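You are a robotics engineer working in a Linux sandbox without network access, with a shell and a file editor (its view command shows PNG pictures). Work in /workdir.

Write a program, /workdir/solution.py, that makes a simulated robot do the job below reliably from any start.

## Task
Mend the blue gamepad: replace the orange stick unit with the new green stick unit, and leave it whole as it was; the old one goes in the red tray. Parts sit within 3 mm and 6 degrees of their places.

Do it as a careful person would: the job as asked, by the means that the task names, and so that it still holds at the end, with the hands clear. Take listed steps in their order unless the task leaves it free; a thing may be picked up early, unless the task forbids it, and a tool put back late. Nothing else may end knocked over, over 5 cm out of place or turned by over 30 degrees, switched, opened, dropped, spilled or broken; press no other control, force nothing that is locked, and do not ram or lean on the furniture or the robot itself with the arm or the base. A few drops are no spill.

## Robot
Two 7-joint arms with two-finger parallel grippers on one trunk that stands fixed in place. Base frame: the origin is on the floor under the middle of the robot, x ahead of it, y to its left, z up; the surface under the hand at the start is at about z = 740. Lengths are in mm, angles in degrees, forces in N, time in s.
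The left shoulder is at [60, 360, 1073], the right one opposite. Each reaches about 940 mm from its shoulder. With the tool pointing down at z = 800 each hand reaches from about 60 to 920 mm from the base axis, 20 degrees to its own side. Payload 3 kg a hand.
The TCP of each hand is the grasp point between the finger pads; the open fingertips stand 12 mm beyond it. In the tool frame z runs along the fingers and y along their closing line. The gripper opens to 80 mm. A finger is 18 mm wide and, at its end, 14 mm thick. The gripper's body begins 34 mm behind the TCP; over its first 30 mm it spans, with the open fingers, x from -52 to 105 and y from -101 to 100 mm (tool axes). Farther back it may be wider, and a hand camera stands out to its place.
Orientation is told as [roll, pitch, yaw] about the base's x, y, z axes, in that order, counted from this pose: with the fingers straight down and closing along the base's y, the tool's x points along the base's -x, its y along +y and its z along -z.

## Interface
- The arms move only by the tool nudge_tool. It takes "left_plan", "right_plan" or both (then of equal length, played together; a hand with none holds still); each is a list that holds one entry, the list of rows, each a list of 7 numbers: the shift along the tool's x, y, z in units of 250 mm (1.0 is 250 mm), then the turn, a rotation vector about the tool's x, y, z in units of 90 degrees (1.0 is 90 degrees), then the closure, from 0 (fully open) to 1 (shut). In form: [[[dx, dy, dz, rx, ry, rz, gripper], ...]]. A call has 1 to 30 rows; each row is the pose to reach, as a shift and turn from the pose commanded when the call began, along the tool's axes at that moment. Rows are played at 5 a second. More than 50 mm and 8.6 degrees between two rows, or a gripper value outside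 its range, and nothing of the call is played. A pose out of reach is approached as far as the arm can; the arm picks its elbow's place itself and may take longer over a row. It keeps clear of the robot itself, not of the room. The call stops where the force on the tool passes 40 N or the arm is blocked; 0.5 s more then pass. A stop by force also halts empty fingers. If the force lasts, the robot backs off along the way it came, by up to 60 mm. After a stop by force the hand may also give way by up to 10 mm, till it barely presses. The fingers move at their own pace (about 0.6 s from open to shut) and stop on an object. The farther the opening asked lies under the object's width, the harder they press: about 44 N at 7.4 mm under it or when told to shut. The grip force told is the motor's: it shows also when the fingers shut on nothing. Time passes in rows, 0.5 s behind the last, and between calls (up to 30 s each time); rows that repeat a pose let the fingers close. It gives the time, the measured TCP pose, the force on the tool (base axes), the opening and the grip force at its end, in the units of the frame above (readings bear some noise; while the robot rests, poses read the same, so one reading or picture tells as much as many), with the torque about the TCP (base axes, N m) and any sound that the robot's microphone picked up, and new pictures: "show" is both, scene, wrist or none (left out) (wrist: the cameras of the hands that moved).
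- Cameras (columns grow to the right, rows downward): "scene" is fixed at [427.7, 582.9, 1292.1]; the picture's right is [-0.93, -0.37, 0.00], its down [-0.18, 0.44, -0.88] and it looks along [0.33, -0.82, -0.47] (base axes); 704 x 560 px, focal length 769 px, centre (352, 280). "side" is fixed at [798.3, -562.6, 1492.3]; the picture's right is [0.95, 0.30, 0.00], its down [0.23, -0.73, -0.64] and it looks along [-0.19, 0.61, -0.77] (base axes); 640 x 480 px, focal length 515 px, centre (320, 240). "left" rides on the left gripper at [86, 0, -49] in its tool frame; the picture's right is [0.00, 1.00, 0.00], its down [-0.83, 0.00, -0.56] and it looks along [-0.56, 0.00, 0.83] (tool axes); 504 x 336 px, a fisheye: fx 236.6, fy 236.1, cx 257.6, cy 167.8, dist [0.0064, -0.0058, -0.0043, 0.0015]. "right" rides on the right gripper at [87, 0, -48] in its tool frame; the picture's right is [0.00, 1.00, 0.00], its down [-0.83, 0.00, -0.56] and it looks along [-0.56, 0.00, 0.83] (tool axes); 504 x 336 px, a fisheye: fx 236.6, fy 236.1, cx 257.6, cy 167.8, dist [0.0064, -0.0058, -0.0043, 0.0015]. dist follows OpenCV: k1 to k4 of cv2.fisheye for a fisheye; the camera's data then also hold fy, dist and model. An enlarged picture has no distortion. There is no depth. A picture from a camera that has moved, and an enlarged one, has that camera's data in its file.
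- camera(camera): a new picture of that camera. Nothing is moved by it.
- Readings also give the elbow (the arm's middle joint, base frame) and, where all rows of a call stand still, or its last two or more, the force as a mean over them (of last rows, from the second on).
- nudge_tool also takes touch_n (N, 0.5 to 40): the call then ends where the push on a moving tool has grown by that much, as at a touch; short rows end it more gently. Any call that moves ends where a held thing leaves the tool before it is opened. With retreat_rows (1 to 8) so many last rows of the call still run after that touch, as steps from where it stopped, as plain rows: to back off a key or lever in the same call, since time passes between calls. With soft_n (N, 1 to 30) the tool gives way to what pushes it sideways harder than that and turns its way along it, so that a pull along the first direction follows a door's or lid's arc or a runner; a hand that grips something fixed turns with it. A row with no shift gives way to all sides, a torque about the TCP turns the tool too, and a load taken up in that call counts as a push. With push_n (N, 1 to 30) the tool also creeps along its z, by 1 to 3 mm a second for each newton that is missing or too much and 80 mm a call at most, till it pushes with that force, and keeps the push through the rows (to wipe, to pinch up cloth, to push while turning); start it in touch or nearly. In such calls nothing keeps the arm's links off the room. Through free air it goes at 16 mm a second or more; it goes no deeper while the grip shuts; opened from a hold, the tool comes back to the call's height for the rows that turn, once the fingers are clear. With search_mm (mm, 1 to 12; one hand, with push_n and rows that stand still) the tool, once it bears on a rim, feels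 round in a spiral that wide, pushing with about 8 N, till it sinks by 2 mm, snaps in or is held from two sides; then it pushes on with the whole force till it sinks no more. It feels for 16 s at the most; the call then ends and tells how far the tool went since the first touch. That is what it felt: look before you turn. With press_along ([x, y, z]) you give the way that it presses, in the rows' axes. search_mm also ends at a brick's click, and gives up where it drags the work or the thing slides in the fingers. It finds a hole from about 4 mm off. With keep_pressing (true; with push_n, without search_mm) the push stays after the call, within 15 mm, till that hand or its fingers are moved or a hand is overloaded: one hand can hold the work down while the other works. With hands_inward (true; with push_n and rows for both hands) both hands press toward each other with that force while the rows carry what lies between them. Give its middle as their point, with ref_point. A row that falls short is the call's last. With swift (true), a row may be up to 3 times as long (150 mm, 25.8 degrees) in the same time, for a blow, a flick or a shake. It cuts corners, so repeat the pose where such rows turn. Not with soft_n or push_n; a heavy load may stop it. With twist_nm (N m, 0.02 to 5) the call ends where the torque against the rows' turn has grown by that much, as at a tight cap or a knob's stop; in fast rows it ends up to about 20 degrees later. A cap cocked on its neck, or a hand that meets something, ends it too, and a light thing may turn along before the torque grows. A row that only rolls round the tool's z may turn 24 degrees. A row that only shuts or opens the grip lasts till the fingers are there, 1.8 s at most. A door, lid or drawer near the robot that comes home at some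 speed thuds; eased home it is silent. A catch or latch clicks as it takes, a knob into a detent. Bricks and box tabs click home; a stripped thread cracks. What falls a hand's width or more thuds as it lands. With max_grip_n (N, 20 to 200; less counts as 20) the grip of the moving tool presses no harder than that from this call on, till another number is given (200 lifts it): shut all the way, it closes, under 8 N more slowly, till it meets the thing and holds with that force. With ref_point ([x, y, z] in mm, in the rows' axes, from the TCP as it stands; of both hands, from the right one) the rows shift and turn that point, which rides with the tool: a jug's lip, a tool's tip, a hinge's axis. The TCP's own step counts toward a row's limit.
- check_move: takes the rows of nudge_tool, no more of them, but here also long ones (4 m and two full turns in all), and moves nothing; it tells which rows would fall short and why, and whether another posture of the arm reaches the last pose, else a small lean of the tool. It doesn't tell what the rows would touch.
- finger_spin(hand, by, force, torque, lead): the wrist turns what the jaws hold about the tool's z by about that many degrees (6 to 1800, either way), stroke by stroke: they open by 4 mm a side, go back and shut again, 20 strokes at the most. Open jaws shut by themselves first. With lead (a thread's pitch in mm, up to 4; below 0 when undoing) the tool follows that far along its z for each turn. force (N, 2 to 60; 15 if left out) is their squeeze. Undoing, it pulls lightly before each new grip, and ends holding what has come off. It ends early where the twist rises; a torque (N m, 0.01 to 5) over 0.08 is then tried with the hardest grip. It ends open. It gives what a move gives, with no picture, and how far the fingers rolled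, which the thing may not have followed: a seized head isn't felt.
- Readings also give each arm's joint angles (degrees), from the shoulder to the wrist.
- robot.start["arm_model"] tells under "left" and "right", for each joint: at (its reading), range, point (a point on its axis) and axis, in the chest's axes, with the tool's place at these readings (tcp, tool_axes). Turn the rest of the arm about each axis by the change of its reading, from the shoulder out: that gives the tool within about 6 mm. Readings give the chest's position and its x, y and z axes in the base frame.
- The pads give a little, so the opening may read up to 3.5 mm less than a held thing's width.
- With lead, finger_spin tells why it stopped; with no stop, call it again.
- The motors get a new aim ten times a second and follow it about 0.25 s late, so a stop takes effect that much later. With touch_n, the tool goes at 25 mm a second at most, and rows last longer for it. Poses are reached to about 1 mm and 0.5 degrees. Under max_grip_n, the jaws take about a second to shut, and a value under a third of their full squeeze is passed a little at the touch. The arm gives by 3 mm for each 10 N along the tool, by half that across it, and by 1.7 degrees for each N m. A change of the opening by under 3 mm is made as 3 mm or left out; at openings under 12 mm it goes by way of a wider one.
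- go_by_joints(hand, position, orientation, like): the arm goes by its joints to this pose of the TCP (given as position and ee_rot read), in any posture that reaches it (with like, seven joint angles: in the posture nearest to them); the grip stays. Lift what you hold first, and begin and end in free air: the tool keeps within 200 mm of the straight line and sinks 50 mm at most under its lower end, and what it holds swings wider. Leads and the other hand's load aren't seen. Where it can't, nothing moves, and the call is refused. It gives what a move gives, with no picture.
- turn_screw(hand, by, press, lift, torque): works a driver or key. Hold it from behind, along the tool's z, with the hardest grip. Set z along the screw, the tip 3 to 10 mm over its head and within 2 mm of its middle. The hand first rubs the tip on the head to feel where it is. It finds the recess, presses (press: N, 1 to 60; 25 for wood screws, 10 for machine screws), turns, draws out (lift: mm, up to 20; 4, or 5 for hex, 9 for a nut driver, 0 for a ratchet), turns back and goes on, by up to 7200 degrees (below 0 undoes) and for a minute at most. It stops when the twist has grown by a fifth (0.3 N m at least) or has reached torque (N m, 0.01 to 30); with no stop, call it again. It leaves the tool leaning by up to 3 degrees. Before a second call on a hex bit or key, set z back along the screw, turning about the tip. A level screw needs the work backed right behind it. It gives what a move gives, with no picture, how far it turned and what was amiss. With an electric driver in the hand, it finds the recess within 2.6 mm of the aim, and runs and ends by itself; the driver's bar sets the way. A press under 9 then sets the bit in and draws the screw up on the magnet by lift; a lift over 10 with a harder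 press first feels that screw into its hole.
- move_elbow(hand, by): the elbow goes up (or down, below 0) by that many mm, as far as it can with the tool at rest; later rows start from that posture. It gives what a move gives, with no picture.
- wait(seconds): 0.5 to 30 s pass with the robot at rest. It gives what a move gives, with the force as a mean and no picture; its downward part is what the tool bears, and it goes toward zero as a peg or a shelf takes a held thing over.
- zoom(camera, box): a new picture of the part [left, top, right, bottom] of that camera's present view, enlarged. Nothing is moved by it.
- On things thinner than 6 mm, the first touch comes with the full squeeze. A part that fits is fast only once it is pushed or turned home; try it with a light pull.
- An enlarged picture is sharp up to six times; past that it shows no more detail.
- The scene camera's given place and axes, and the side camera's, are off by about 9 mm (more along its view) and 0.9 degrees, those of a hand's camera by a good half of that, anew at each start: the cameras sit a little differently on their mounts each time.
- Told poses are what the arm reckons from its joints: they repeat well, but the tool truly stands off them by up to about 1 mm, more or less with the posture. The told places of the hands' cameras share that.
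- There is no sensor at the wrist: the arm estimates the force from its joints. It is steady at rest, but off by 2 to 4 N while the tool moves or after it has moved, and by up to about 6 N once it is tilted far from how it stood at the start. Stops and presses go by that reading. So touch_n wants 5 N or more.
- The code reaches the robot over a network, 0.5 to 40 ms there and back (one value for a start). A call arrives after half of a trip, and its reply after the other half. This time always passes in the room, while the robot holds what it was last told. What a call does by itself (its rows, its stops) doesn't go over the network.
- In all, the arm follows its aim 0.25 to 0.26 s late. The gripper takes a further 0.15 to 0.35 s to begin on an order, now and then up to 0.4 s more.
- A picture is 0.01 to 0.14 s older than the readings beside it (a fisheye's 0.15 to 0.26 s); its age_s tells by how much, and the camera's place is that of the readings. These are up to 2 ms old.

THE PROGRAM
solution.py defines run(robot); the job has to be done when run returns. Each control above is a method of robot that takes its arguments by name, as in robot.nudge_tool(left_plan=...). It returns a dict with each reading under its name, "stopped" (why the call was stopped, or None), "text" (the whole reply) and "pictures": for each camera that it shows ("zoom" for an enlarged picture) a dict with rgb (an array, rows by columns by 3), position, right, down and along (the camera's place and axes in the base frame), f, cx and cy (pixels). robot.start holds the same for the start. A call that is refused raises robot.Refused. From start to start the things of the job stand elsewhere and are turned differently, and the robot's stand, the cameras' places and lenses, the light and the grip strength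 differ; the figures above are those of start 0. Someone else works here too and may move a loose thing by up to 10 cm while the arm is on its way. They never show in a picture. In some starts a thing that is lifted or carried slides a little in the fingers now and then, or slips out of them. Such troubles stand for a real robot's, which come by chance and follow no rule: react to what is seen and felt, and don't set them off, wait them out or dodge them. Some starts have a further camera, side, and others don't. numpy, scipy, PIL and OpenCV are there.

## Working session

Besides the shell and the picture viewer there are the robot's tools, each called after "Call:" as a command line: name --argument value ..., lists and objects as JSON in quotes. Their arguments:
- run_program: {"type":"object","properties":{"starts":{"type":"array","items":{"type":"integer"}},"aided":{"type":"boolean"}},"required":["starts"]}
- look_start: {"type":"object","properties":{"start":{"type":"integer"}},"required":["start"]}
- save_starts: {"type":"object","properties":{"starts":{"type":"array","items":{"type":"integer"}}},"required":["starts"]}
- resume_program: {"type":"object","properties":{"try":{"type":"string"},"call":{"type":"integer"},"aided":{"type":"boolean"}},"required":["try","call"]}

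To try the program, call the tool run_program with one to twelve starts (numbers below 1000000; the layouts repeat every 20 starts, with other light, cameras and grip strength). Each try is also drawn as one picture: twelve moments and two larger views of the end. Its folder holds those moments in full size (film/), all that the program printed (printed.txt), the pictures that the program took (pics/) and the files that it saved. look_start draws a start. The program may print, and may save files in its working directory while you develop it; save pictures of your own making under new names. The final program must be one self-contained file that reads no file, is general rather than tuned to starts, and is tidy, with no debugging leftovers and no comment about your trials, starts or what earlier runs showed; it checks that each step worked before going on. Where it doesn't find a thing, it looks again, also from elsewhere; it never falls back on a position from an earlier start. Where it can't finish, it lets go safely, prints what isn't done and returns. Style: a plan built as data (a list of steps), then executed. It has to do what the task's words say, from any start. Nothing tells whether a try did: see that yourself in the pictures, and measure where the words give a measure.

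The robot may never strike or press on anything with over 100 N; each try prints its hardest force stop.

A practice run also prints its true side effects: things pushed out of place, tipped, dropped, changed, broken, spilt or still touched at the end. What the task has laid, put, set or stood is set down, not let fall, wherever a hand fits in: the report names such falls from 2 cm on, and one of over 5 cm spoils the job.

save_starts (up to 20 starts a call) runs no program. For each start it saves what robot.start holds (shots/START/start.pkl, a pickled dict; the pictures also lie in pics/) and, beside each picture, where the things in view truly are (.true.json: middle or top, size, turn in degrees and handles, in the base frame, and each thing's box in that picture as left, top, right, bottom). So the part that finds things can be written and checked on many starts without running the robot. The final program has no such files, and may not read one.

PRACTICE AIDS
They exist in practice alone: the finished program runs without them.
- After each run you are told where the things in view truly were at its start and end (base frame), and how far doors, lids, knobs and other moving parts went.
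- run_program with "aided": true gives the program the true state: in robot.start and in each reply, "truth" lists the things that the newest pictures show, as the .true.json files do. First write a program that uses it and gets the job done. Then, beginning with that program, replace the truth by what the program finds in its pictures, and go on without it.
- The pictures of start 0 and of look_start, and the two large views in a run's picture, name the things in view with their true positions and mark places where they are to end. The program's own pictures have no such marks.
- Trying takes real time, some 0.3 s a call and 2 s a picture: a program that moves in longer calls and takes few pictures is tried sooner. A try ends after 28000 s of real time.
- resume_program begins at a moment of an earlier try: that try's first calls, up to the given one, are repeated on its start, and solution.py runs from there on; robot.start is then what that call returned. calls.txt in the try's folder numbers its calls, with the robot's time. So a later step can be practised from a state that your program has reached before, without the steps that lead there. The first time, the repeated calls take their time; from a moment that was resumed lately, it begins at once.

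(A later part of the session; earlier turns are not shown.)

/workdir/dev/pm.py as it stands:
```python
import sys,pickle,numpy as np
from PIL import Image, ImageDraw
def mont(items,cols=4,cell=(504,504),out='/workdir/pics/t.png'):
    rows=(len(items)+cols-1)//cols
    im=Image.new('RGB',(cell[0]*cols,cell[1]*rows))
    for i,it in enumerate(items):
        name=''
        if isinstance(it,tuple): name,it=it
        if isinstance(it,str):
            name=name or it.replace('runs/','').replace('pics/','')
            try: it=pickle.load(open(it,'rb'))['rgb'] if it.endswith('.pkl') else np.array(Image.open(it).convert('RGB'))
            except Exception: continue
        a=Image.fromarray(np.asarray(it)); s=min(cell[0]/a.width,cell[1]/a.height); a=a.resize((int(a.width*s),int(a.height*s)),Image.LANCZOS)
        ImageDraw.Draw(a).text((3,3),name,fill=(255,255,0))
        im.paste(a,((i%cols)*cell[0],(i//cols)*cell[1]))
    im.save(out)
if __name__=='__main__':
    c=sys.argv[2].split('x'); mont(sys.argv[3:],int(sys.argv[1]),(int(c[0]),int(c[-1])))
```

```bash
cd /workdir; cat src/p1_geometry.py src/p2_vision.py
```

```text
"""Mends the gamepad: thumb grips and cover off, orange stick unit into the tray, green one in,
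cover and thumb grips back on. Things are found by fitting their outlines to the hands' pictures."""
from collections import namedtuple
from contextlib import suppress

import cv2
import numpy as np
from scipy.ndimage import map_coordinates, maximum_filter1d
from scipy.spatial import ConvexHull
from scipy.spatial.transform import Rotation

UP = np.array([0.0, 0.0, 1.0])
DOWNWARD = np.diag([-1.0, 1.0, -1.0])


# ---------------------------------------------------------------- geometry

def turn(vector):
    """The rotation matrix of a rotation vector in degrees."""
    return Rotation.from_rotvec(np.array(vector, float), degrees=True).as_matrix()


def turn_vector(matrix):
    return Rotation.from_matrix(matrix).as_rotvec(degrees=True)


def wrap(angle, period=360.0):
    return (angle + period / 2) % period - period / 2


class Pose:
    """A place p and axes R; `pose @ x` carries a pose or points into the outer frame."""

    def __init__(self, p=(0, 0, 0), R=np.eye(3)):
        self.p, self.R = np.array(p, float), np.array(R, float)

    def __matmul__(self, other):
        if isinstance(other, Pose):
            return Pose(self.p + self.R @ other.p, self.R @ other.R)
        return self.p + np.asarray(other, float) @ self.R.T

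    def inverse(self):
        return Pose(-self.R.T @ self.p, self.R.T)

    def shifted(self, by):
        return Pose(self.p + by, self.R)

    def nudged(self, step):
        """Shifted by step[:3] and turned by step[3:], both in the outer frame's axes."""
        return Pose(self.p + step[:3], turn(step[3:]) @ self.R)

    @property
    def yaw(self):
        return np.degrees(np.arctan2(self.R[1, 0] - self.R[0, 1], self.R[0, 0] + self.R[1, 1]))

    @property
    def tilt(self):
        return np.degrees(np.arccos(np.clip(self.R[2, 2], -1, 1)))


def upright(p, yaw=0.0):
    return Pose(p, turn(yaw * UP))


def between(start, goal, pace):
    """Poses of a tool, `pace` mm apart, up to the goal; it turns by way of its downward pose."""
    first, last = (np.r_[pose.p, turn_vector(pose.R @ DOWNWARD)] for pose in (start, goal))
    count = int(max(np.linalg.norm((last - first)[:3]) / pace, np.linalg.norm((last - first)[3:]) / 7.5)) + 1
    return [Pose(step[:3], turn(step[3:]) @ DOWNWARD) for step in np.linspace(first, last, count + 1)[1:]]


class Solid:
    """A convex piece of a thing. Its outline stands out in `tint`; without one it only hides."""

    def __init__(self, points, tint=None):
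        self.points, self.tint = np.array(points, float), tint
        self.planes = np.unique(ConvexHull(self.points).equations.round(6), axis=0)

    def entry(self, origins, rays, margin=0.0):
        """How far along each ray it is first met, if grown by `margin`; infinite for a miss."""
        gap = margin - (origins @ self.planes[:, :3].T + self.planes[:, 3])
        rate = rays @ self.planes[:, :3].T
        along = gap / np.where(np.abs(rate) < 1e-9, 1e-9, rate)
        near = np.where(rate <= -1e-9, along, 0).max(axis=1)
        far = np.where(rate > -1e-9, along, np.inf).min(axis=1)
        return np.where(near < far, near, np.inf)


def block(xs, ys, zs, tint=None):
    return Solid([(x, y, z) for x in xs for y in ys for z in zs], tint)


def lathed(x, y, profile, tint=None):
    """A round, upright solid from (radius, height) pairs."""
    angles = np.linspace(0, 2 * np.pi, 28, endpoint=False)
    return Solid([(x + r * np.cos(a), y + r * np.sin(a), z) for r, z in profile for a in angles], tint)


def moved(solids, pose):
    return [Solid(pose @ solid.points, solid.tint) for solid in solids]


def headway(points, bodies, margin):
    """How high each point stands over the bodies, if those are grown by `margin`."""
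    heights = np.full(len(points), np.inf)
    for body in bodies:
        inward = body.pose.inverse()
        above = inward @ (points + 500 * UP)
        for solid in body.solids:
            heights = np.minimum(heights, solid.entry(above, inward.R @ -UP, margin) - 500)
    return heights



# ---------------------------------------------------------------- pictures

TINTS = {
    'not blue': lambda r, g, b: np.maximum(r, g) - b,
    'warm': lambda r, g, b: r - b,
    'light': lambda r, g, b: (r + g + b) / 3,
    'dark': lambda r, g, b: -np.maximum(np.maximum(r, g), b),
    'white': lambda r, g, b: np.minimum(np.minimum(r, g), b),
    'green': lambda r, g, b: 200 * (g - np.maximum(r, b)) / (r + g + b + 40),
    'orange': lambda r, g, b: 400 * np.minimum(r - g, g - b) / (r + g + b + 40),
}


class Camera:
    """A hand's camera: its pose on the tool, its wide lens and the gains that make grey grey."""

    def __init__(self, picture, tool):
        axes = np.array([picture['right'], picture['down'], picture['along']], float).T
        self.pose = tool.inverse() @ Pose(picture['position'], Rotation.from_matrix(axes).as_matrix())
        self.leeway = np.array([5, 5, 5, 1, 1, 1.0])
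        self.wide, self.gains = picture, np.ones(3, np.float32)

    def balance(self, picture):
        pixels = np.asarray(picture['rgb'], np.float32).reshape(-1, 3)
        pixels = pixels[pixels.min(axis=1) > 25]
        level = pixels.mean(axis=1, keepdims=True)
        self.gains = 150 / np.median(level) / np.median(pixels / level, axis=0)


class View:
    """One picture, with the pose and the shape of the hand that took it."""

    def __init__(self, picture, camera, tool, hand):
        self.rgb = np.asarray(picture['rgb'], np.float32) * camera.gains
        self.camera, self.tool, self.hand = camera, tool, hand
        self.focal = np.array([picture['f'], picture.get('fy', picture['f'])], float)
        self.centre = np.array([picture['cx'], picture['cy']], float) - 0.5
        self.bend = [*picture['dist'][::-1], 1] if picture.get('model') == 'fisheye' else None
        self.tinted = {}

    @property
    def eye(self):
        return self.tool @ self.camera.pose

    def project(self, points):
        eye = self.eye
        q = (np.asarray(points, float) - eye.p) @ eye.R
        if self.bend is None:
            return self.centre + self.focal * q[..., :2] / np.maximum(q[..., 2:], 1.0)
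        radius = np.maximum(np.hypot(q[..., 0], q[..., 1]), 1e-9)
        angle = np.arctan2(radius, q[..., 2])
        scale = angle * np.polyval(self.bend, angle ** 2) / radius
        return self.centre + self.focal * q[..., :2] * scale[..., None]

    def rays(self, pixels):
        q = (np.asarray(pixels, float) - self.centre) / self.focal
        depth = np.ones_like(q[..., :1])
        if self.bend is not None:
            angle = radius = np.maximum(np.linalg.norm(q, axis=-1, keepdims=True), 1e-9)
            for _ in range(4):
                angle = radius / np.polyval(self.bend, angle ** 2)
            q, depth = q * np.sin(angle) / radius, np.cos(angle)
        rays = np.concatenate([q, depth], -1) @ self.eye.R.T
        return rays / np.linalg.norm(rays, axis=-1, keepdims=True)

    def on_level(self, pixels, z):
        rays, origin = self.rays(pixels), self.eye.p
        return origin + rays * (z - origin[2]) / rays[..., 2:]

    def pixels_per_mm(self, point):
        return self.focal[0] / max((point - self.eye.p) @ self.eye.R[:, 2], 30.0)

    def holds(self, pixels, margin=0):
        return ((pixels >= margin) & (pixels <= np.array(self.rgb.shape[1::-1]) - 1 - margin)).all(-1)

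    def sample(self, tint, pixels, blur):
        if (tint, blur) not in self.tinted:
            plain = TINTS[tint](*np.moveaxis(self.rgb, -1, 0))
            self.tinted[tint, blur] = cv2.GaussianBlur(plain, (0, 0), blur)
        return map_coordinates(self.tinted[tint, blur], [pixels[..., 1], pixels[..., 0]], order=1, mode='nearest')

    def fall(self, tint, inner, outer, blur):
        """How much a tint falls from the inner to the outer pixels; for 'any', how the colour changes."""
        if tint == 'any':
            return np.hypot(self.fall('light', inner, outer, blur), self.fall('warm', inner, outer, blur)) * 0.7
        return self.sample(tint, inner, blur) - self.sample(tint, outer, blur)


# ---------------------------------------------------------------- fitting shapes to pictures

class Body:
    """A shape at a pose: in the base frame or, if `held`, in the tool's. A fit may shift and
    turn it by about `leeway` (mm and degrees in that frame's axes; 0 keeps it fixed)."""

    def __init__(self, solids, pose, leeway=(0,) * 6, held=False):
        self.solids, self.pose, self.held = solids, pose, held
        self.leeway = np.array(leeway, float)
        self.match = self.seen = 0.0

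    def placed(self, view):
        return view.tool @ self.pose if self.held else self.pose


class Outline:
    """Points on those rims of a body that a view should show, and the edges found near them."""

    def __init__(self, view, body, others=()):
        self.view, self.body = view, body
        pose = body.placed(view)
        self.scale = view.pixels_per_mm(pose.p)
        rims = [self.rim(solid, pose) for solid in body.solids if solid.tint]
        self.points, self.normals, self.tints = (np.concatenate(part) for part in zip(*rims))
        self.pixels = view.project(pose @ self.points)
        self.keep(view.holds(self.pixels, 3))
        self.keep(~self.hidden(pose, [body, view.hand, *others]))
        self.edges, self.weights = self.pixels, np.zeros(len(self.pixels))

    def rim(self, solid, pose):
        pixels = self.view.project(pose @ solid.points)
        start = cv2.convexHull(pixels.astype(np.float32), returnPoints=False).ravel()
        end = np.roll(start, -1)
        sides = pixels[end] - pixels[start]
        lengths = np.maximum(np.linalg.norm(sides, axis=1), 1e-6)
        marks = np.r_[0, np.cumsum(lengths)]
        count = int(np.clip(marks[-1] / max(2.0, 0.8 * self.scale), 8, 240))
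        at = (np.arange(count) + 0.5) * marks[-1] / count
        side = np.searchsorted(marks, at) - 1
        share = ((at - marks[side]) / lengths[side])[:, None]
        points = solid.points[start[side]] * (1 - share) + solid.points[end[side]] * share
        normals = (sides[:, ::-1] * [1, -1] / lengths[:, None])[side]
        return points, normals, np.full(count, solid.tint, 'U12')

    def keep(self, chosen):
        self.points, self.normals = self.points[chosen], self.normals[chosen]
        self.tints, self.pixels = self.tints[chosen], self.pixels[chosen]

    def hidden(self, pose, bodies):
        """Which points lie behind a solid, or in front of one of their own tint."""
        origin = self.view.eye.p
        distance = np.linalg.norm(pose @ self.points - origin, axis=1)
        rays = self.view.rays(self.pixels + self.normals * max(1.0, 0.6 * self.scale))
        lost = np.zeros(len(rays), bool)
        for body in set(bodies):
            inward = body.placed(self.view).inverse()
            for solid in body.solids:
                entry = solid.entry(inward @ origin, rays @ inward.R.T)
                lost |= (entry < distance - 1.5) | (np.isfinite(entry) & (self.tints == solid.tint))
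        return lost

    def steps(self, shifts, width):
        """The fall of the tint across each point (rows) when moved by each of the shifts."""
        falls = np.zeros(shifts.shape[:2])
        for tint in set(self.tints):
            mine = self.tints == tint
            at = self.pixels[mine, None] + shifts[mine]
            across = self.normals[mine, None] * width
            falls[mine] = self.view.fall(tint, at - across, at + across, width)
        return falls

    def slide(self, slack):
        """Moves the whole outline by up to `slack` mm to where it fits best; gives its score."""
        if len(self.pixels) < 6:
            return 0.0
        pace = max(1.0, round(max(0.5, slack / 16) * self.scale))
        line = np.arange(-round(slack * self.scale / pace), round(slack * self.scale / pace) + 1) * pace
        shifts = np.stack(np.meshgrid(line, line), -1).reshape(-1, 2)
        falls = self.steps(np.broadcast_to(shifts, (len(self.pixels), *shifts.shape)), pace)
        scores = (np.tanh(falls / 15) * np.where(self.tints == 'any', 0.3, 1)[:, None]).mean(axis=0)
        self.pixels = self.pixels + shifts[scores.argmax()]
        return scores.max()

    def find_edges(self, reach):
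        """Looks across each point, `reach` mm either way, for a near and strong edge."""
        span = max(2.0, reach * self.scale)
        line = np.arange(-np.ceil(span * 2) - 1, np.ceil(span * 2) + 2) / 2
        falls = self.steps(self.normals[:, None] * line[:, None], 1.0)
        middle = falls[:, 1:-1]
        peaks = np.where((middle >= falls[:, :-2]) & (middle > falls[:, 2:]), np.maximum(middle, 0), 0)
        best = (peaks * np.exp(-(line[1:-1] / span) ** 2)).argmax(axis=1)
        rows = np.arange(len(best))
        before, top, after = (falls[rows, best + k] for k in range(3))
        fine = 0.25 * (before - after) / np.minimum(before - 2 * top + after, -1e-6)
        self.edges = self.pixels + self.normals * (line[best + 1] + np.clip(fine, -0.25, 0.25))[:, None]
        self.weights = np.clip((peaks[rows, best] - 2) / 8, 0, 1)

    def misses(self):
        """How far (mm) each point stands off its edge."""
        pixels = self.view.project(self.body.placed(self.view) @ self.points)
        return ((pixels - self.edges) * self.normals).sum(axis=1) / self.scale


def settle(outlines, movers, origins, softness):
    """Robust least squares on the poses of the movers, each tied to its origin by its leeway."""
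    free = [(mover, axis) for mover in movers for axis in np.flatnonzero(mover.leeway)]
    weights = np.concatenate([outline.weights for outline in outlines])
    ties = np.array([mover.leeway[axis] ** -2 for mover, axis in free])
    for _ in range(3):
        misses = np.concatenate([outline.misses() for outline in outlines])
        slopes, strain = [], []
        for mover, axis in free:
            pose, origin = mover.pose, origins[mover]
            mover.pose = pose.nudged(np.eye(6)[axis] * 0.01)
            slopes.append((np.concatenate([outline.misses() for outline in outlines]) - misses) / 0.01)
            mover.pose = pose
            strain.append(np.r_[pose.p - origin.p, turn_vector(pose.R @ origin.R.T)][axis])
        slopes = np.array(slopes)
        trust = weights / (1 + (misses / softness) ** 2) ** 2 / 0.4 ** 2
        step = -np.linalg.solve((slopes * trust) @ slopes.T + np.diag(ties), slopes @ (trust * misses) + ties * strain)
        for (mover, axis), amount in zip(free, step):
            mover.pose = mover.pose.nudged(np.eye(6)[axis] * amount)


def fit(sights, others=(), slack=0.0, camera=None):
    """Fits bodies (and the camera's mount, if given) to pictures; sights are (view, body) pairs.
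    Each body is left with `match`, the share of its outline that lies on edges, and `seen`."""
    bodies = list(dict.fromkeys(body for _, body in sights))
    movers = bodies + ([camera] if camera else [])
    origins = {mover: mover.pose for mover in movers}
    for round_number, reach in enumerate((1.6, 1.6, 1.0, 0.6)):
        outlines = [Outline(view, body, others) for view, body in sights]
        for outline in outlines:
            if slack and round_number == 0:
                outline.slide(slack)
            outline.find_edges(reach)
        if any(mover.leeway.any() for mover in movers):
            settle(outlines, movers, origins, reach / 2 + (slack if round_number == 0 else 0))
    for body in bodies:
        hits = [(np.abs(o.misses()) < max(0.45, 0.8 / o.scale)) & (o.weights > 0.1) for o in outlines if o.body is body]
        body.seen = sum(map(len, hits))
        body.match = sum(map(np.sum, hits)) / max(body.seen, 20)
    return outlines
```

```bash
cd /workdir; cat src/p3_shapes.py src/p4_finding.py src/p5_hand.py src/p5_parts.py
```

```text
# ---------------------------------------------------------------- shapes (mm, z up from the foot)

def hand_shape(opening):
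    """The black pads, the fingers and the palm, in the tool's frame."""
    inner = opening / 2 if opening > 1 else -1.57
    solids = [block((-31, 31), (-101, 101), (-100, -34))]
    for side in (-1, 1):
        solids += [
            Solid([(x, side * (inner + y), z) for y in (0, 10)
                   for x, z in ((8.66, 9.4), (8.66, -5.5), (-9, -6.0), (-9, 9))], 'dark'),
            Solid([(x, side * (inner + y), z) for x in (-9.5, 9.5)
                   for y, z in ((8.2, -5), (16.5, -5), (25, -34), (34, -34))]),
            block((-8.5, 8.5), (side * (inner + 11), side * (inner + 15)), (-5, 9))]
        if opening > 70:
            solids.append(block((-11, 11), (side * (inner - 1.5), side * (inner + 2)), (-7, 13)))
    return Body(solids, Pose(), held=True)


def hand_points(opening):
    """Points all over that side of a hand which faces the work, in the tool's frame."""
    fingers = [(x, side * (opening / 2 + y), z) for side in (-1, 1) for x in (-9, 0, 9)
               for y, z in ((0, 12.3), (7, 12.3), (14, 12.3), (17, -5), (25, -20))]
    ribs = ((-60, -120, 45), (-52, -46, 45), (-31, -34, 101), (0, -34, 101), (31, -34, 101),
            (63, -41, 45), (95, -48, 45), (105, -64, 45))
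    return np.array(fingers + [(x, y, z) for x, z, half in ribs for y in np.linspace(-half, half, half // 7)])


def unit_shape(colour):
    """A stick unit: two coloured plates on a metal case, and the stem."""
    plates = [block((-7.8, 7.8), (side * 7.65, side * 10.85), (0.15, 13.25), colour) for side in (-1, 1)]
    return plates + [block((-8.7, 8.7), (-7.8, 7.8), (0, 13.9)), block((-8.9, 8.9), (-8, 8), (14.1, 14.2), 'any'),
                     lathed(0, 0, [(3.08, 14.2), (3.08, 27.4), (1.35, 30.9)], 'any')]


# The gamepad's origin is on the board under the cover's middle; its handles point along -x.
BUTTON = [(4.86, 26.4), (4.86, 26.8), (3.7, 28.2)]
WING = [(x, y, z) for z in (0, 14) for x, y in ((-26, 37), (-55, 53), (-61, 66), (-55, 78), (-35, 83), (15, 78),
                                                (44, 63), (46, 39))]
WING += [(x, y, 25.1) for x, y in ((-20, 40), (-42, 60), (-35, 74), (15, 73), (34, 62), (34, 40))]
GAMEPAD = [
    lathed(24.7, -54.5, BUTTON, 'not blue'), lathed(14.15, -65.05, BUTTON, 'not blue'),
    lathed(14.15, -43.9, BUTTON, 'not blue'),
    block((2.7, 25.4), (50.55, 58.25), (25.3, 28.15), 'not blue'),
    block((10.2, 17.9), (43.05, 65.75), (25.3, 28.15), 'not blue'),
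    block((26.3, 29.6), (7.2, 15), (25.4, 25.8), 'not blue'),
    block((26.3, 29.6), (-15, -7.2), (25.4, 25.8), 'not blue'),
    block((22.3, 32), (-40, 40), (2, 25.1)), block((-22, 22), (-40, 40), (2, 14.8)),
    *(block((-22, 22), (side * 35.4, side * 45), (2, 25.1)) for side in (-1, 1)),
    *(Solid([(x, side * y, z) for x, y, z in WING]) for side in (-1, 1))]
COVER = [
    Solid([(sx * (21.95 - a), sy * (35.15 - b), z) for sx in (-1, 1) for sy in (-1, 1)
           for a, b, z in ((0.6, 0.6, 18.35), (0, 0.6, 17.75), (0.6, 0, 17.75), (0, 0.6, 0), (0.6, 0, 0))], 'white'),
    block((12.3, 15.6), (-12.05, 12.05), (18.35, 18.45), 'orange'),
    *(lathed(-3, y, [(7.45, 18.35), (7.45, 18.45)], 'any') for y in (-17.7, 17.7))]
THUMB = [lathed(0, 0, [(10.5, 10), (10.5, 15.6), (9, 17)], 'dark'), lathed(0, 0, [(6, 0), (6, 10)], 'dark')]
COVER_SEAT = Pose([0, 0, 15.05])
SOCKETS = [Pose([-3, y, 10.5]) for y in (-17.7, 17.7)]
THUMB_SEAT = Pose([0, 0, 21.3])

# The board on the table, its handles, and a slope that keeps the hands off what stands behind it.
BENCH = [block((-130, 130), (-280, 280), (-20, 0)), block((-900, 900), (-900, 900), (-20, -6)),
         *(block((-50, 50), (side * 257, side * 273), (0, 38)) for side in (-1, 1)),
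         Solid([(x, y, z) for y in (-350, 350) for x, z in ((146, -6), (332, 270), (332, -6))])]
TRAY = [block((-44, 44), (-52, 52), (0, 4)),
        *(block((side * 34, side * 45), (-53, 53), (0, 22)) for side in (-1, 1)),
        *(block((-45, 45), (side * 45, side * 53), (0, 22)) for side in (-1, 1))]



# ---------------------------------------------------------------- finding things

COLOURS = {
    'board': lambda r, g, b: (r > 1.25 * b) & (g > 1.08 * b) & (r > g) & (r < 1.6 * g) & (r > 12),
    'blue': lambda r, g, b: (b > 1.3 * r + 5) & (b > 1.1 * g),
    'red': lambda r, g, b: (r > 2.2 * g + 10) & (r > 2.2 * b) & (g < 1.5 * b + 25),
    'green': lambda r, g, b: (g > 1.15 * r + 4) & (g > 1.15 * b + 4),
    'orange': lambda r, g, b: (r > 1.7 * g + 10) & (g > 1.4 * b + 5),
    'white': lambda r, g, b: (b > 0.85 * r) & (r > 0.85 * b) & (g > 70),
    'black': lambda r, g, b: np.maximum(r, b) < 0.55 * cv2.medianBlur(
        np.maximum(r, b).clip(0, 255).astype(np.uint8), 41),
}
SIZES = {'green': (3, 45), 'orange': (3, 45), 'white': (30, 110), 'black': (13, 60)}     # of a part's patch


class Patch:
    """A patch of one colour, as it would lie on a level surface; yaw is that of its short side."""

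    def __init__(self, points):
        flat = points[:, :2].astype(np.float32)
        middle, size, angle = cv2.minAreaRect(flat)
        self.pose = upright([*middle, points[0, 2]], wrap(angle + (90 if size[0] > size[1] else 0), 180))
        self.points, self.size = points, np.sort(size)

    def reaches(self, points, margin=0.0):
        return (np.abs((self.pose.inverse() @ points)[..., :2]) < self.size / 2 + margin).all(-1)


def coloured(view, colour):
    return COLOURS[colour](*np.moveaxis(cv2.GaussianBlur(view.rgb, (0, 0), 0.7), -1, 0))


def colour_at(view, colour, points):
    pixels = view.project(points)
    return map_coordinates(coloured(view, colour).astype(np.uint8), [pixels[..., 1], pixels[..., 0]], order=0)


def spaced(points, distance):
    """The points, but for those within `distance` of an earlier one."""
    kept = []
    for point in points:
        if all(np.linalg.norm(point - other) > distance for other in kept):
            kept.append(point)
    return kept


def patches(view, colour, z, lengths, bridge=1):
    """The patches of a colour whose long side is within `lengths`; `bridge` pixels of gap are closed."""
    mask = cv2.morphologyEx(coloured(view, colour).astype(np.uint8), cv2.MORPH_CLOSE, np.ones((bridge, bridge)))
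    found = []
    for contour in cv2.findContours(mask, cv2.RETR_LIST, cv2.CHAIN_APPROX_NONE)[0]:
        pixels = contour[:, 0]
        if len(pixels) > 3 and cv2.contourArea(contour, True) <= 0 and view.rays(pixels)[:, 2].max() < -0.15:
            found.append(Patch(view.on_level(pixels, z)))
    return [patch for patch in found if lengths[0] < patch.size[1] < lengths[1]]


def best_fit(view, solids, guesses, leeway, slack, others=(), held=False):
    """The body that fits a picture best, starting from the likeliest of the guessed poses."""
    if len(guesses) > 4:
        guesses = sorted(guesses, key=lambda guess: -Outline(view, Body(solids, guess, held=held), others).slide(slack))
    bodies = []
    for guess, reach in [(guesses[0], 0)] + [(guess, slack) for guess in guesses[:4]]:
        bodies.append(Body(solids, guess, leeway, held))
        fit([(view, bodies[-1])], others, reach)
        if reach:
            fit([(view, bodies[-1])], others)
    return max(bodies, key=lambda body: body.match)


def bare_spot(view, board, wanted, room, taken):
    """The place on the board nearest to `wanted` that has `room` mm of bare board round it;
    `taken` lists further (middle, radius) circles to keep off."""
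    lines = [np.arange(8 - side / 2, side / 2 - 8, 2.0) for side in board.size]
    points = board.pose @ np.stack(np.meshgrid(*lines, [0.0], indexing='ij'), -1)[:, :, 0]
    clearance = 2 * cv2.distanceTransform(cv2.medianBlur(colour_at(view, 'board', points), 3), cv2.DIST_L2, 5)
    for middle, radius in taken:
        clearance = np.minimum(clearance, np.linalg.norm((points - middle)[..., :2], axis=-1) - radius)
    cost = np.linalg.norm(points - wanted, axis=-1) + 20 * np.maximum(room - clearance, 0)
    return points.reshape(-1, 3)[np.where(board.reaches(points, -0.8 * room), cost, np.inf).argmin()]


# ---------------------------------------------------------------- the hands

GIVE = 0.45         # mm that the arm yields for each newton with which it presses down


class Trouble(Exception):
    """A step did not work out."""


def pointing(yaw, pitch=0.0):
    """Tool axes: fingers down and turned by yaw, the wrist leaning away from the camera's side by pitch."""
    return turn(yaw * UP) @ DOWNWARD @ turn([0, pitch, 0])


def pitch_of(axis):
    """The pitch at which a hand holds an axis, given in the tool's frame, upright."""
    return np.degrees(np.arctan2(axis[0], -axis[2]))


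class Hand:
    def __init__(self, robot, side):
        self.robot, self.side = robot, side
        outward = 1 if side == 'left' else -1
        self.shoulder = np.array([60, 360 * outward, 1073])
        self.rest = Pose([480, 430 * outward, 1000], DOWNWARD)
        self.read(robot.start)
        self.aim, self.width = self.pose, 80.0
        self.camera = Camera(robot.start['pictures'][side], self.pose)
        self.calibrated, self.load, self.snapped = False, None, False

    def read(self, reply):
        axes = Rotation.from_euler('xyz', reply[self.side + '_ee_rot'], degrees=True).as_matrix()
        self.pose = Pose(reply[self.side + '_position'], axes @ DOWNWARD)
        self.opening = reply[self.side + '_opening']
        self.force = np.array(reply[self.side + '_ft_force'], float)
        self.reply = reply
        if 'snap' in reply['text'].partition('heard:')[2]:
            self.snapped = True

    @property
    def grips(self):
        """Whether the fingers press on something."""
        return self.opening > 2 and self.reply[self.side + '_finger_force'] > 1

    def plan(self, poses):
        inward = self.aim.inverse()
        rows = [np.r_[step.p / 250, turn_vector(step.R) / 90, 1 - self.width / 80].tolist()
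                for step in (inward @ pose for pose in poses)]
        return {self.side + '_plan': [rows]}

    def reaches(self, pose):
        way = between(self.aim, pose, 45)
        return 'every row is in reach' in self.robot.check_move(**self.plan(way[::-3][::-1]))['text']

    def follow(self, way, dwell=1, **options):
        """Goes through the poses, one a row; tells whether it got to the last unhindered."""
        length = 30 - dwell
        for poses in (way[first:first + length] for first in range(0, len(way), length)):
            goal = poses[-1]
            self.read(self.robot.nudge_tool(**self.plan(poses + [goal] * dwell), **options))
            miss = np.r_[self.pose.p - goal.p, turn_vector(self.pose.R @ goal.R.T)]
            if self.reply['stopped'] or np.abs(miss).max() > 3 or 'push_n' in options:
                self.aim = self.pose
                return False
            self.aim = goal.nudged(miss - 0.7 * np.clip(miss, -0.8, 0.8))
        return True

    def move(self, goal, pace=40.0, **options):
        return self.follow(between(self.aim, goal, pace), **options)

    def rise(self, height, pace=15.0):
        return self.move(self.aim.shifted(height * UP), pace)

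    def push(self, force, **options):
        """Presses straight down with a force and eases off again; gives the height that it got to."""
        self.move(self.aim, dwell=12, push_n=force, press_along=list(self.pose.R.T @ -UP), **options)
        reached = self.pose.p[2]
        self.rise(GIVE * max(self.force[2] - 2, 0), pace=4)
        self.aim = self.pose
        return reached

    def set_jaws(self, width, **options):
        if width != self.width:
            self.width = width
            self.move(self.aim, dwell=3, **options)

    def view(self, picture):
        return View(picture, self.camera, self.pose, hand_shape(self.opening))

    def look_wide(self):
        self.read(self.robot.wait(seconds=0.5))
        picture = self.robot.camera(camera=self.side)['pictures'][self.side]
        if not self.calibrated:
            self.camera.balance(picture)
        return self.view(picture)

    def look(self, point, radius):
        """An enlarged picture of what lies within `radius` mm of a point."""
        self.read(self.robot.wait(seconds=0.5))
        wide = self.view(self.camera.wide)
        size = np.array(wide.rgb.shape[1::-1])
        half = np.clip(wide.focal[0] * np.arctan2(radius, np.linalg.norm(point - wide.eye.p)), 42, 150)
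        middle = np.clip(wide.project(point), half, size - half)
        box = [int(edge) for edge in np.r_[middle - half, middle + half]]
        return self.view(self.robot.zoom(camera=self.side, box=box)['pictures']['zoom'])


# ---------------------------------------------------------------- the parts

# A way to grip: the closing line in the part's frame (None: any line square to its axis),
# the part's width along it, and the openings to ask for round the part and on it.
Hold = namedtuple('Hold', 'line width gap shut')


def squared(pose, line):
    """A part's pose in the tool's frame once the pads have centred it and squared it to them."""
    across = pose.R @ line if line else np.array([0, 1, 0]) - pose.R[1, 2] * pose.R[:, 2]
    swing = Rotation.align_vectors([[0, 1, 0]], [across * np.sign(across[1])])[0].as_matrix()
    return Pose(swing @ pose.p * [1, 0, 1], swing @ pose.R)


class Part:
    """A loose part. Its frame lies where the TCP usually grips it. Each kind of part gives:

    height   of that point above its foot
    core     where along its axis to grip it when it lies askew
    holds    the ways to grip it, the usual one first, and `yaw`, the hand's against it in that one
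    period   the degrees of yaw after which it looks the same (0: it is round)
    rests    the tilts at which it can lie on a level surface
    room     the radius of bare board that it needs
    play     how far it may shift and turn in the fingers
    lift     how high above its seat it is lined up, and `proud`, how high it may stand when let go
    press    the force that seats it after that
    """

    def __init__(self, name, shape, colours, berth=None):
        self.name, self.colours, self.berth = name, colours, berth
        self.solids = moved(shape, Pose([0, 0, -self.height]))
        self.points = np.concatenate([solid.points for solid in self.solids])
        low, high = self.points.min(axis=0), self.points.max(axis=0)
        self.box = np.stack(np.meshgrid(*np.linspace(low, high, 5).T), -1).reshape(-1, 3)
        self.centre, self.top = (low + high) / 2, high[2]
        self.pose = self.last = None        # in the base frame: where it is; where it was last known
        self.seat = self.home = None        # on the gamepad: where it is mounted; where it belongs
        self.held = self.hold = None        # in the tool's frame, while it is gripped

    def on(self, support):
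        return support @ Pose([0, 0, self.height])

    def lose(self, point):
        self.pose, self.seat, self.last = None, None, point

    def lies_at(self, pose, shift, angle):
        """Whether it is within so many mm and degrees of a pose."""
        off = pose.inverse() @ self.pose
        spin = wrap(off.yaw, self.period) if self.period else 0
        return np.linalg.norm(off @ self.centre - self.centre) < shift and max(off.tilt, abs(spin)) < angle

    def attitudes(self, tilts):
        """Rotations that lay it at each of the tilts, in all directions."""
        for tilt in tilts:
            flat = tilt % 180 == 0
            for heading in [0] if flat else range(0, 360, 20 if tilt in self.rests else 30):
                for spin in range(0, self.period or 1, 15 if flat else 90 if tilt in self.rests else 45):
                    yield turn(heading * UP) @ turn([0, tilt, 0]) @ turn(spin * UP)


class StickUnit(Part):
    height, core, holds, yaw = 29.5, 1.0, [Hold(None, 5, 18, 0)], 0
    period, rests, room, play = 180, (0, 90), 26, (2, 0.2, 2, 0, 4, 6)
    lift, proud, press = 16, 1.8, 0


class ThumbGrip(Part):
    height, core, holds, yaw = 16.5, -3.5, [Hold(None, 19, 36, 18.2)], 90
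    period, rests, room, play = 0, (0, 66, 90, 180), 30, (1, 0.2, 0.3, 0, 3, 0)
    lift, proud, press = 16, 6, 8


class Cover(Part):
    height, core, holds, yaw = 24.0, -15.0, [Hold((1, 0, 0), 43, 58, 0), Hold((0, 1, 0), 69.5, 80, 0)], 90
    period, rests, room, play = 360, (0, 90, 180), 48, (3, 0.2, 2, 0.3, 5, 0.5)
    lift, proud, press = 36, 3, 26
```

```bash
cd /workdir; cat dev/tail_hooks.py dev/jb.py; ls runs | tail -8; ls runs/025_start22 | head -50; tail -40 runs/025_start22/log.txt | cut -c1-220
```

```text
# ======================= dev hooks
import pickle as _pk, time as _time, traceback as _tb, sys as _sys
np.set_printoptions(suppress=True, precision=1, linewidth=200)
_LOG=open('log.txt','w',buffering=1); _N=[0]; _SPY=[None]; _JOB=[None]
def log(*a): _LOG.write(' '.join(map(str,a))+'\n')
def _tag():
    f=_sys._getframe(2); names=[]
    while f:
        if isinstance(f.f_locals.get('self'),Job) and not f.f_code.co_name.startswith('_'):
            p=f.f_locals.get('part'); names.append(f.f_code.co_name+(':'+p.name.replace(' ','_') if isinstance(p,Part) and not names else ''))
        f=f.f_back
    return '<'.join(names[:2])
def _pp(p): return f"{p.p.round(1)} y{p.yaw:.1f} t{p.tilt:.1f}"
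def _tr(point,r=45):
    out=[]
    for t in (_SPY[0].truth or []):
        if 'centre' in t and any(w in t['name'] for w in ('stick','thumb','gamepad')) and 'leaflet' not in t['name'] and np.linalg.norm(np.array(t['centre'])-point)<r:
            out.append(f"{t['name'].split()[0]}{[int(c) for c in t['centre']]}y{t['yaw']:.0f}t{t['tilt']}")
    return ' '.join(out).replace(', ',',')
_view=Hand.view
def _v(self,picture):
    v=_view(self,picture)
    if picture is not self.camera.wide:
        _N[0]+=1; v.n=_N[0]; d=dict(picture); j=_JOB[0]; tag=_tag()
        P=lambda p:None if p is None else (p.p,p.R)
        d.update(tool=P(self.pose),opening=self.opening,side=self.side,mount=P(self.camera.pose),gains=self.camera.gains,tag=tag,truth=_SPY[0].truth,
                 gamepad=P(j.gamepad),board=j.board and j.board.points,tray=j.tray and j.tray.points,level=j.level,load=self.load and self.load.name,parts={n:dict(pose=P(p.pose),seat=P(p.seat),held=P(p.held),home=P(p.home),last=p.last) for n,p in j.parts.items()})
        d['jpg']=cv2.imencode('.png',np.asarray(d.pop('rgb')))[1]
        _pk.dump(d,open(f'v{_N[0]:03d}.pkl','wb')); log('  view',_N[0],self.side,tag)
    return v
Hand.view=_v
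_bf=best_fit
def best_fit(view,*a,**k):
    t=_time.process_time(); b=_bf(view,*a,**k); p=b.placed(view)
    log(f"     fit {b.match:.2f}/{b.seen}",_pp(p),('held '+str(b.pose.p.round(1))+str(turn_vector(b.pose.R@DOWNWARD).round(0))) if b.held else '',_tr(p.p,25),f'{_time.process_time()-t:.1f}s')
    return b
_fit=fit
def fit(sights,others=(),slack=0.0,camera=None):
    o=_fit(sights,others,slack,camera)
    if not slack and _sys._getframe(1).f_code.co_name!='best_fit':
        log('     fit',' | '.join(f"{b.match:.2f}/{b.seen} "+('' if b.held else _pp(b.pose)) for _,b in sights))
    return o
_move=Hand.follow
def _m(self,way,*a,**k):
    ok=_move(self,way,*a,**k); r=self.reply; goal=way[-1]
    extra=[l.replace('the force on the tool changed by as much as was asked','touch').split('; the commanded pose now')[0] for l in r['text'].split('\n') if l.strip() and not l.startswith(('left_','right_','time_s','chest')) and 'joints allow' not in l]
    log(f"#{_SPY[0].n} t{r['time_s']:.0f}",self.side[0],len(way),goal.p.round(1),f'y{Pose(R=goal.R@DOWNWARD).yaw:.0f}p{pitch_of(goal.R[2]):.0f}','err',(self.pose.p-goal.p).round(1),f"{np.linalg.norm(turn_vector(self.pose.R@goal.R.T)):.1f}",'F',self.force.round(0).astype(int),'o',self.opening,'g',r[self.side+'_finger_force'],' '.join(f'{x}={y}' for x,y in k.items() if x not in('dwell','pace','press_along')),extra or '')
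    return ok
Hand.follow=_m
class _Spy:
    def __init__(s,robot): s._r=robot; s.start=robot.start; s.Refused=robot.Refused; s.n=0; s.truth=robot.start.get('truth')
    def __getattr__(s,name):
        f=getattr(s._r,name)
        def g(**k):
            r=f(**k); s.n+=1
            if r.get('pictures') and 'truth' in r: s.truth=r['truth']
            return r
        return g
_init=Job.__init__
def _i(self,robot): _init(self,robot); _JOB[0]=self
Job.__init__=_i
_ident=Job.identify
def _id(self,view,part,point,tilts):
    _pk.dump(dict(n=view.n,part=part.name,point=point,tilts=tilts),open(f'i{view.n:03d}.pkl','wb')); return _ident(self,view,part,point,tilts)
Job.identify=_id
_bring=Job.bring
def _b(self,*a): log('=====',*a); return _bring(self,*a)
Job.bring=_b
def _ti(self,*a): Exception.__init__(self,*a); log('!!!!!',*a)
Trouble.__init__=_ti
_run=run
_print=print
def print(*a):
    log('PRINT',*a)
    if str(a[0]).startswith(('Not','The','Trace')): _print(*a)
def run(robot):
    _SPY[0]=_Spy(robot)
    try: _run(_SPY[0])
    except Exception: log(_tb.format_exc()); _print(_tb.format_exc().strip().split('\n')[-1][:200])
import sys; sys.path.insert(0,'/workdir/dev')
import glob,pickle,json,time,re
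for _f in sorted(glob.glob('/workdir/src/p*.py')): exec(compile(open(_f).read(),_f,'exec'))
from pm import mont
_src=open('/workdir/dev/core.py').read(); exec(_src[_src.index('def draw'):])
np.set_printoptions(suppress=True,precision=2,linewidth=200)
def rundir(r):
    return glob.glob(f'/workdir/runs/{int(r):03d}_*')[0] if '_' not in str(r) else f'/workdir/runs/{r}'
class _FR:
    def __init__(s): s.start=pickle.load(open('/workdir/shots/0/start.pkl','rb'))
_fr=_FR()
def state(r,n):
    d=pickle.load(open(f'{rundir(r)}/v{n:03d}.pkl','rb')); d['rgb']=cv2.imdecode(d['jpg'],-1)
    j=Job(_fr); P=lambda x:None if x is None else Pose(*x)
    j.gamepad=P(d['gamepad']); j.level=d['level']
    if d.get('board') is not None: j.board,j.tray=Patch(d['board']),Patch(d['tray'])
    for k,p in d['parts'].items():
        q=j.parts[k]; q.pose,q.seat,q.held,q.home,q.last=P(p['pose']),P(p['seat']),P(p['held']),P(p.get('home')),p.get('last')
    h=getattr(j,d['side']); h.pose=h.aim=P(d['tool']); h.opening=d['opening']; h.camera.pose=P(d['mount']); h.camera.gains=d['gains']; h.load=j.parts.get(d['load'])
    v=h.view(d); v.d=d; v.n=n; return j,h,v
def tags(r):
    return [(int(w[1]),w[2],' '.join(w[3:])) for w in map(str.split,open(f'{rundir(r)}/log.txt')) if w and w[0]=='view']
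def shown(v,b,others=(),k=1,crop=None,gain=1.):
    o=Outline(v,b,others); o.find_edges(.6); return draw(v,[o],k,crop,gain)
def raw(v,gain=1.): return np.clip(v.rgb*gain,0,255).astype(np.uint8)
def redo(r,n,k=1):
    j,h,v=state(r,n); tag=v.d['tag']; h.look=lambda *a:v; bodies=[]
    g=globals(); f0=g['fit']
    def f(s,others=(),*a,**kw):
        o=f0(s,others,*a,**kw); bodies.append((s[0][1],others)); return o
    g['fit']=f
    try:
        name=tag.split('<')[0].split(':'); part=j.parts.get(name[1].replace('_',' ')) if len(name)>1 else None
        if name[0]=='see_gamepad': j.see_gamepad(h)
        elif name[0]=='see_load': j.see_load(h)
        elif name[0]=='see_part': j.see_part(h,part)
    except Trouble as t: print(t)
    finally: g['fit']=f0
    if not bodies: return (f'{r}/{n} {tag}',raw(v))
    b,o=max(bodies[1:] or bodies,key=lambda x:x[0].match)
    return (f'{r}/{n} {tag} {b.match:.2f}',shown(v,b,o,k))
if __name__=='__main__':
    cols=int(sys.argv[1]); size=int(sys.argv[2]); ims=[]
    for a in sys.argv[3:]:
        if '=' in a: r=a.rstrip('=')
        elif a.startswith('r'): ims.append((f'{r}/{a}',raw(state(r,int(a[1:]))[2])))
        else: ims.append(redo(r,int(a)))
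    mont(ims,cols,(size,size))
020_start35
020_start36
021_start26
022_start35
023_start0
024_start0
025_start22
025_start29
calls.txt
film
film.png
i009.pkl
i010.pkl
i030.pkl
log.txt
pics
printed.txt
solution.py
v001.pkl
v002.pkl
v003.pkl
v004.pkl
v005.pkl
v006.pkl
v007.pkl
v008.pkl
v009.pkl
v010.pkl
v011.pkl
v012.pkl
v013.pkl
v014.pkl
v015.pkl
v016.pkl
v017.pkl
v018.pkl
v019.pkl
v020.pkl
v021.pkl
v022.pkl
v023.pkl
v024.pkl
v025.pkl
v026.pkl
v027.pkl
v028.pkl
v029.pkl
v030.pkl
#130 t154 r 1 [609.3 -30.9 781.1] y90p-15 err [0.  0.4 0. ] 0.3 F [-1  0  0] o 43.4 g 29.9  
#131 t155 r 3 [609.3 -30.9 770.6] y90p-15 err [0.3 0.7 1.8] 0.3 F [ 0  1 -1] o 43.4 g 29.9 touch_n=7 ['stopped in row 4 (right hand): touch']
#132 t157 r 1 [609.6 -30.2 772.4] y90p-15 err [0. 0. 0.] 0.0 F [ 0  1 -2] o 58.3 g 0.0  
#133 t158 r 2 [609.6 -30.2 789.2] y90p-15 err [-0.2 -0.3  0. ] 0.0 F [-1  1 -2] o 58.3 g 0.1  
  view 26 right see_part:cover<release
     fit 1.00/360 [609.6 -30.  770.7] y-0.2 t0.0  stick[609,-30,755]y-90t0 0.2s
#136 t163 r 15 [679.4 100.  832.1] y0p0 err [-0.1 -0.1  0.7] 0.2 F [-2  0 -1] o 58.3 g 0.1  
  view 27 right see_gamepad<tell_units_apart
     fit 0.92/277 [679.1 100.1 747.2] y-0.0 t0.0
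===== old unit tray
#140 t165 r 3 [676.1 117.8 812.6] y-0p0 err [-0.2 -0.1 -0.3] 0.2 F [-2  1  0] o 58.3 g 0.0  
#141 t167 r 1 [676.1 117.7 812.5] y0p0 err [-0.3 -0.1 -0.2] 0.2 F [-2  1  0] o 18.4 g 0.0  
  view 28 right see_gamepad<line_up
     fit 0.55/565 [679.4 100.  747.1] y-0.1 t0.0
#145 t169 r 1 [676.5 117.7 807.5] y-0p0 err [-0.3  0.6  0.7] 0.3 F [ 0 -1  0] o 18.4 g 0.0  
#146 t171 r 4 [676.5 117.7 787.1] y-0p0 err [1.  0.2 4.2] 0.4 F [0 0 7] o 18.6 g 0.6 touch_n=8 
!!!!! the fingers met something on the way to the old unit
PRINT bring: the fingers met something on the way to the old unit
#149 t175 r 6 [677.5 117.9 831.3] y0p-0 err [-0.4 -0.6 -4.1] 0.4 F [-2 -1 -1] o 18.4 g 0.1  
===== old unit tray
#150 t176 r 5 [636.5 117.7 926.7] y0p0 err [ 0.   0.4 -0.4] 0.0 F [ 0  0 -2] o 18.4 g 0.1  
  view 29 right lookouts<search
  view 30 right recognise:old_unit<search
     fit 0.94/104 [694.3 117.9 760.9] y0.7 t112.8  orange[676,118,772]y-90t0 2.5s
!!!!! the old unit lies where no hand can take it
PRINT bring: the old unit lies where no hand can take it
===== old unit tray
!!!!! the old unit lies where no hand can take it
PRINT bring: the old unit lies where no hand can take it
===== old unit tray
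!!!!! the old unit lies where no hand can take it
PRINT bring: the old unit lies where no hand can take it
===== old unit tray
!!!!! the old unit lies where no hand can take it
PRINT bring: the old unit lies where no hand can take it
===== old unit tray
!!!!! the old unit lies where no hand can take it
PRINT bring: the old unit lies where no hand can take it
#165 t197 r 17 [ 480. -430. 1000.] y0p0 err [-1.7  0.6  0.6] 0.1 F [0 0 0] o 18.4 g 0.1  
PRINT Not done: bring old unit tray; bring new unit home; bring cover home; bring left thumb grip home; bring right thumb grip home; clear_hands
```

```bash
cd /workdir; grep -n -A14 "tell_units_apart" runs/020_start22/log.txt 2>/dev/null | cut -c1-200 | head -30; ls runs | grep 020; grep -n -B1 -A16 "tell_units" runs/020_start27/log.txt | cut -c1-200 | head -40; grep -n -A14 "tell_units" runs/025_start29/log.txt | cut -c1-200; grep -n "StickUnit\|height\|29\.\|28\." old/src_v1/p*.py | head -20
```

```text
020_start22
020_start24
020_start25
020_start26
020_start27
020_start29
020_start31
020_start33
020_start35
020_start36
124:  view 31 right see_gamepad<tell_units_apart
125-     fit 0.91/272 [728.4  49.4 746. ] y-0.3 t0.0
126-===== old unit tray
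127-#184 t186 r 3 [725.5  67.1 811.4] y-0p0 err [-0.2  0.2 -0.9] 0.2 F [ 2  2 -2] o 58.4 g 0.1  
128-#185 t188 r 1 [725.4  67.2 811.1] y-0p-0 err [-0.1  0.  -0.6] 0.2 F [ 2  2 -2] o 18.4 g 0.0  
129-  view 32 right see_gamepad<line_up
130-     fit 0.58/587 [728.3  48.9 746.5] y-0.1 t0.0
131-#189 t190 r 1 [725.3  66.6 806.9] y-0p0 err [ 0.1  0.5 -0.1] 0.3 F [ 2  2 -1] o 18.4 g 0.1  
132-#190 t192 r 4 [725.3  66.6 786.5] y-0p0 err [0.5 0.5 3.9] 0.3 F [0 0 4] o 18.4 g 0.1 touch_n=8 
133-!!!!! the fingers met something on the way to the old unit
134-PRINT bring: the fingers met something on the way to the old unit
135-#193 t196 r 6 [725.8  67.1 830.4] y-0p-0 err [-0.1 -0.3 -3.7] 0.1 F [-1  2 -2] o 18.4 g 0.0  
136-===== old unit tray
137-#194 t197 r 5 [685.3  66.6 926.5] y0p0 err [-0.3  0.4 -0.5] 0.4 F [-1  0 -2] o 18.4 g 0.1  
138-  view 33 right lookouts<search
old/src_v1/p1_geometry.py:82:    """A round, upright solid from (radius, height) pairs."""
old/src_v1/p3_shapes.py:32:BUTTON = [(4.86, 26.4), (4.86, 26.8), (3.7, 28.2)]
old/src_v1/p3_shapes.py:36:    block((2.7, 25.4), (50.55, 58.25), (25.3, 28.15), 'not blue'),
old/src_v1/p3_shapes.py:37:    block((10.2, 17.9), (43.05, 65.75), (25.3, 28.15), 'not blue'),
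old/src_v1/p3_shapes.py:38:    block((26.3, 29.6), (7.2, 15), (25.4, 25.8), 'not blue'),
old/src_v1/p3_shapes.py:39:    block((26.3, 29.6), (-15, -7.2), (25.4, 25.8), 'not blue'),
old/src_v1/p6_job.py:3:BENCH = 745.0       # about the height of the work surface, until it has been measured
old/src_v1/p6_job.py:9:    """A loose part. Its frame lies where the TCP grips it, `height` above its foot; it looks
old/src_v1/p6_job.py:12:    def __init__(self, name, solids, colour, period, height, width, gap, shut, yaw, room, play):
old/src_v1/p6_job.py:13:        self.name, self.colour, self.period, self.height = name, colour, period, height
old/src_v1/p6_job.py:16:        self.solids = moved(solids, Pose([0, 0, -height]))
old/src_v1/p6_job.py:21:        return support @ Pose([0, 0, self.height])
old/src_v1/p6_job.py:25:        return self.pose @ [0, 0, (self.top - self.height) / 2]
old/src_v1/p6_job.py:212:        view = hand.look(hand.pose @ part.held @ [0, 0, -part.height / 2], part.room)
```

```bash
cd /workdir; python3 dev/jb.py 2 560 025_start22= 27 28 r28 r30; cat runs/025_start22/printed.txt | tail -30 | cut -c1-250
```

```text
Not done: bring old unit tray; bring new unit home; bring cover home; bring left thumb grip home; bring right thumb grip home; clear_hands
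```

View /workdir/pics/t.png

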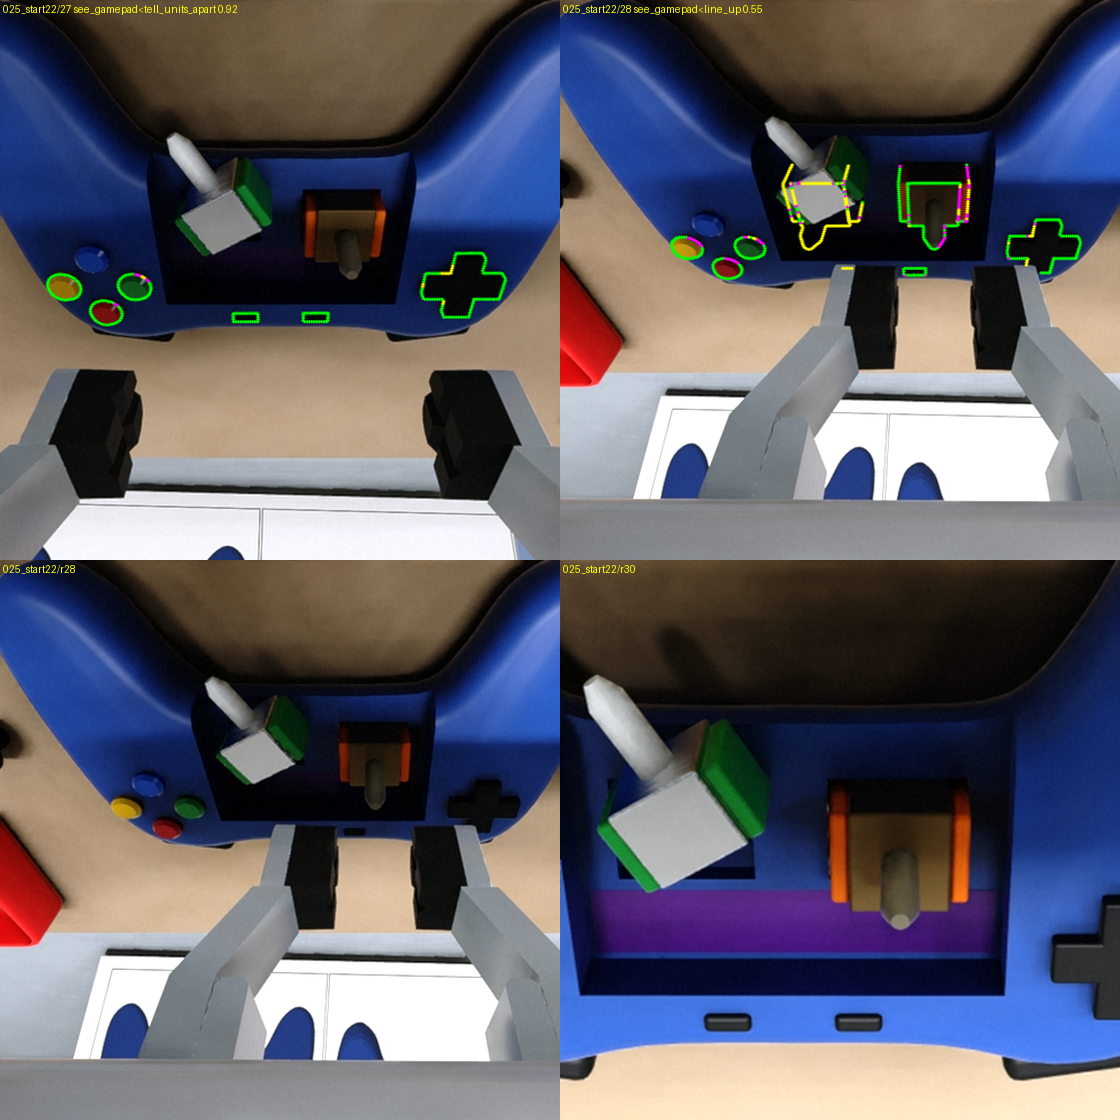

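```bash
cd /workdir; grep -n "old unit\|'unit\|Part(" old/src_v1/p6_job.py | head; grep -n -A12 "=====.*old" runs/020_start27/log.txt | cut -c1-200 | head -30; grep -n "=====" runs/020_start27/log.txt
```

```text
29:    return Part(name, unit_shape(colour), colour, 180, 28, 5, 18, 0, 0, 26, (1, 0.2, 1, 0, 3, 6))
33:    return Part(name, THUMB, 'black', 0, 16.5, 19, 36, 18.2, 90, 30, (1, 0.2, 0.1, 0, 3, 0))
41:            Part('cover', COVER, 'white', 360, 25.5, 43, 60, 0, 90, 48, (3, 0.2, 2, 0.3, 5, 0.5)),
42:            stick_unit('old unit', 'orange'), stick_unit('new unit', 'green'), stick_unit('sound unit', 'green'))}
243:        old, new, sound = (self.parts[name] for name in ('old unit', 'new unit', 'sound unit'))
392:    ('bring', 'old unit', 'tray'),
14:===== new unit board
52:===== right thumb grip board
76:===== left thumb grip board
98:===== cover board
```

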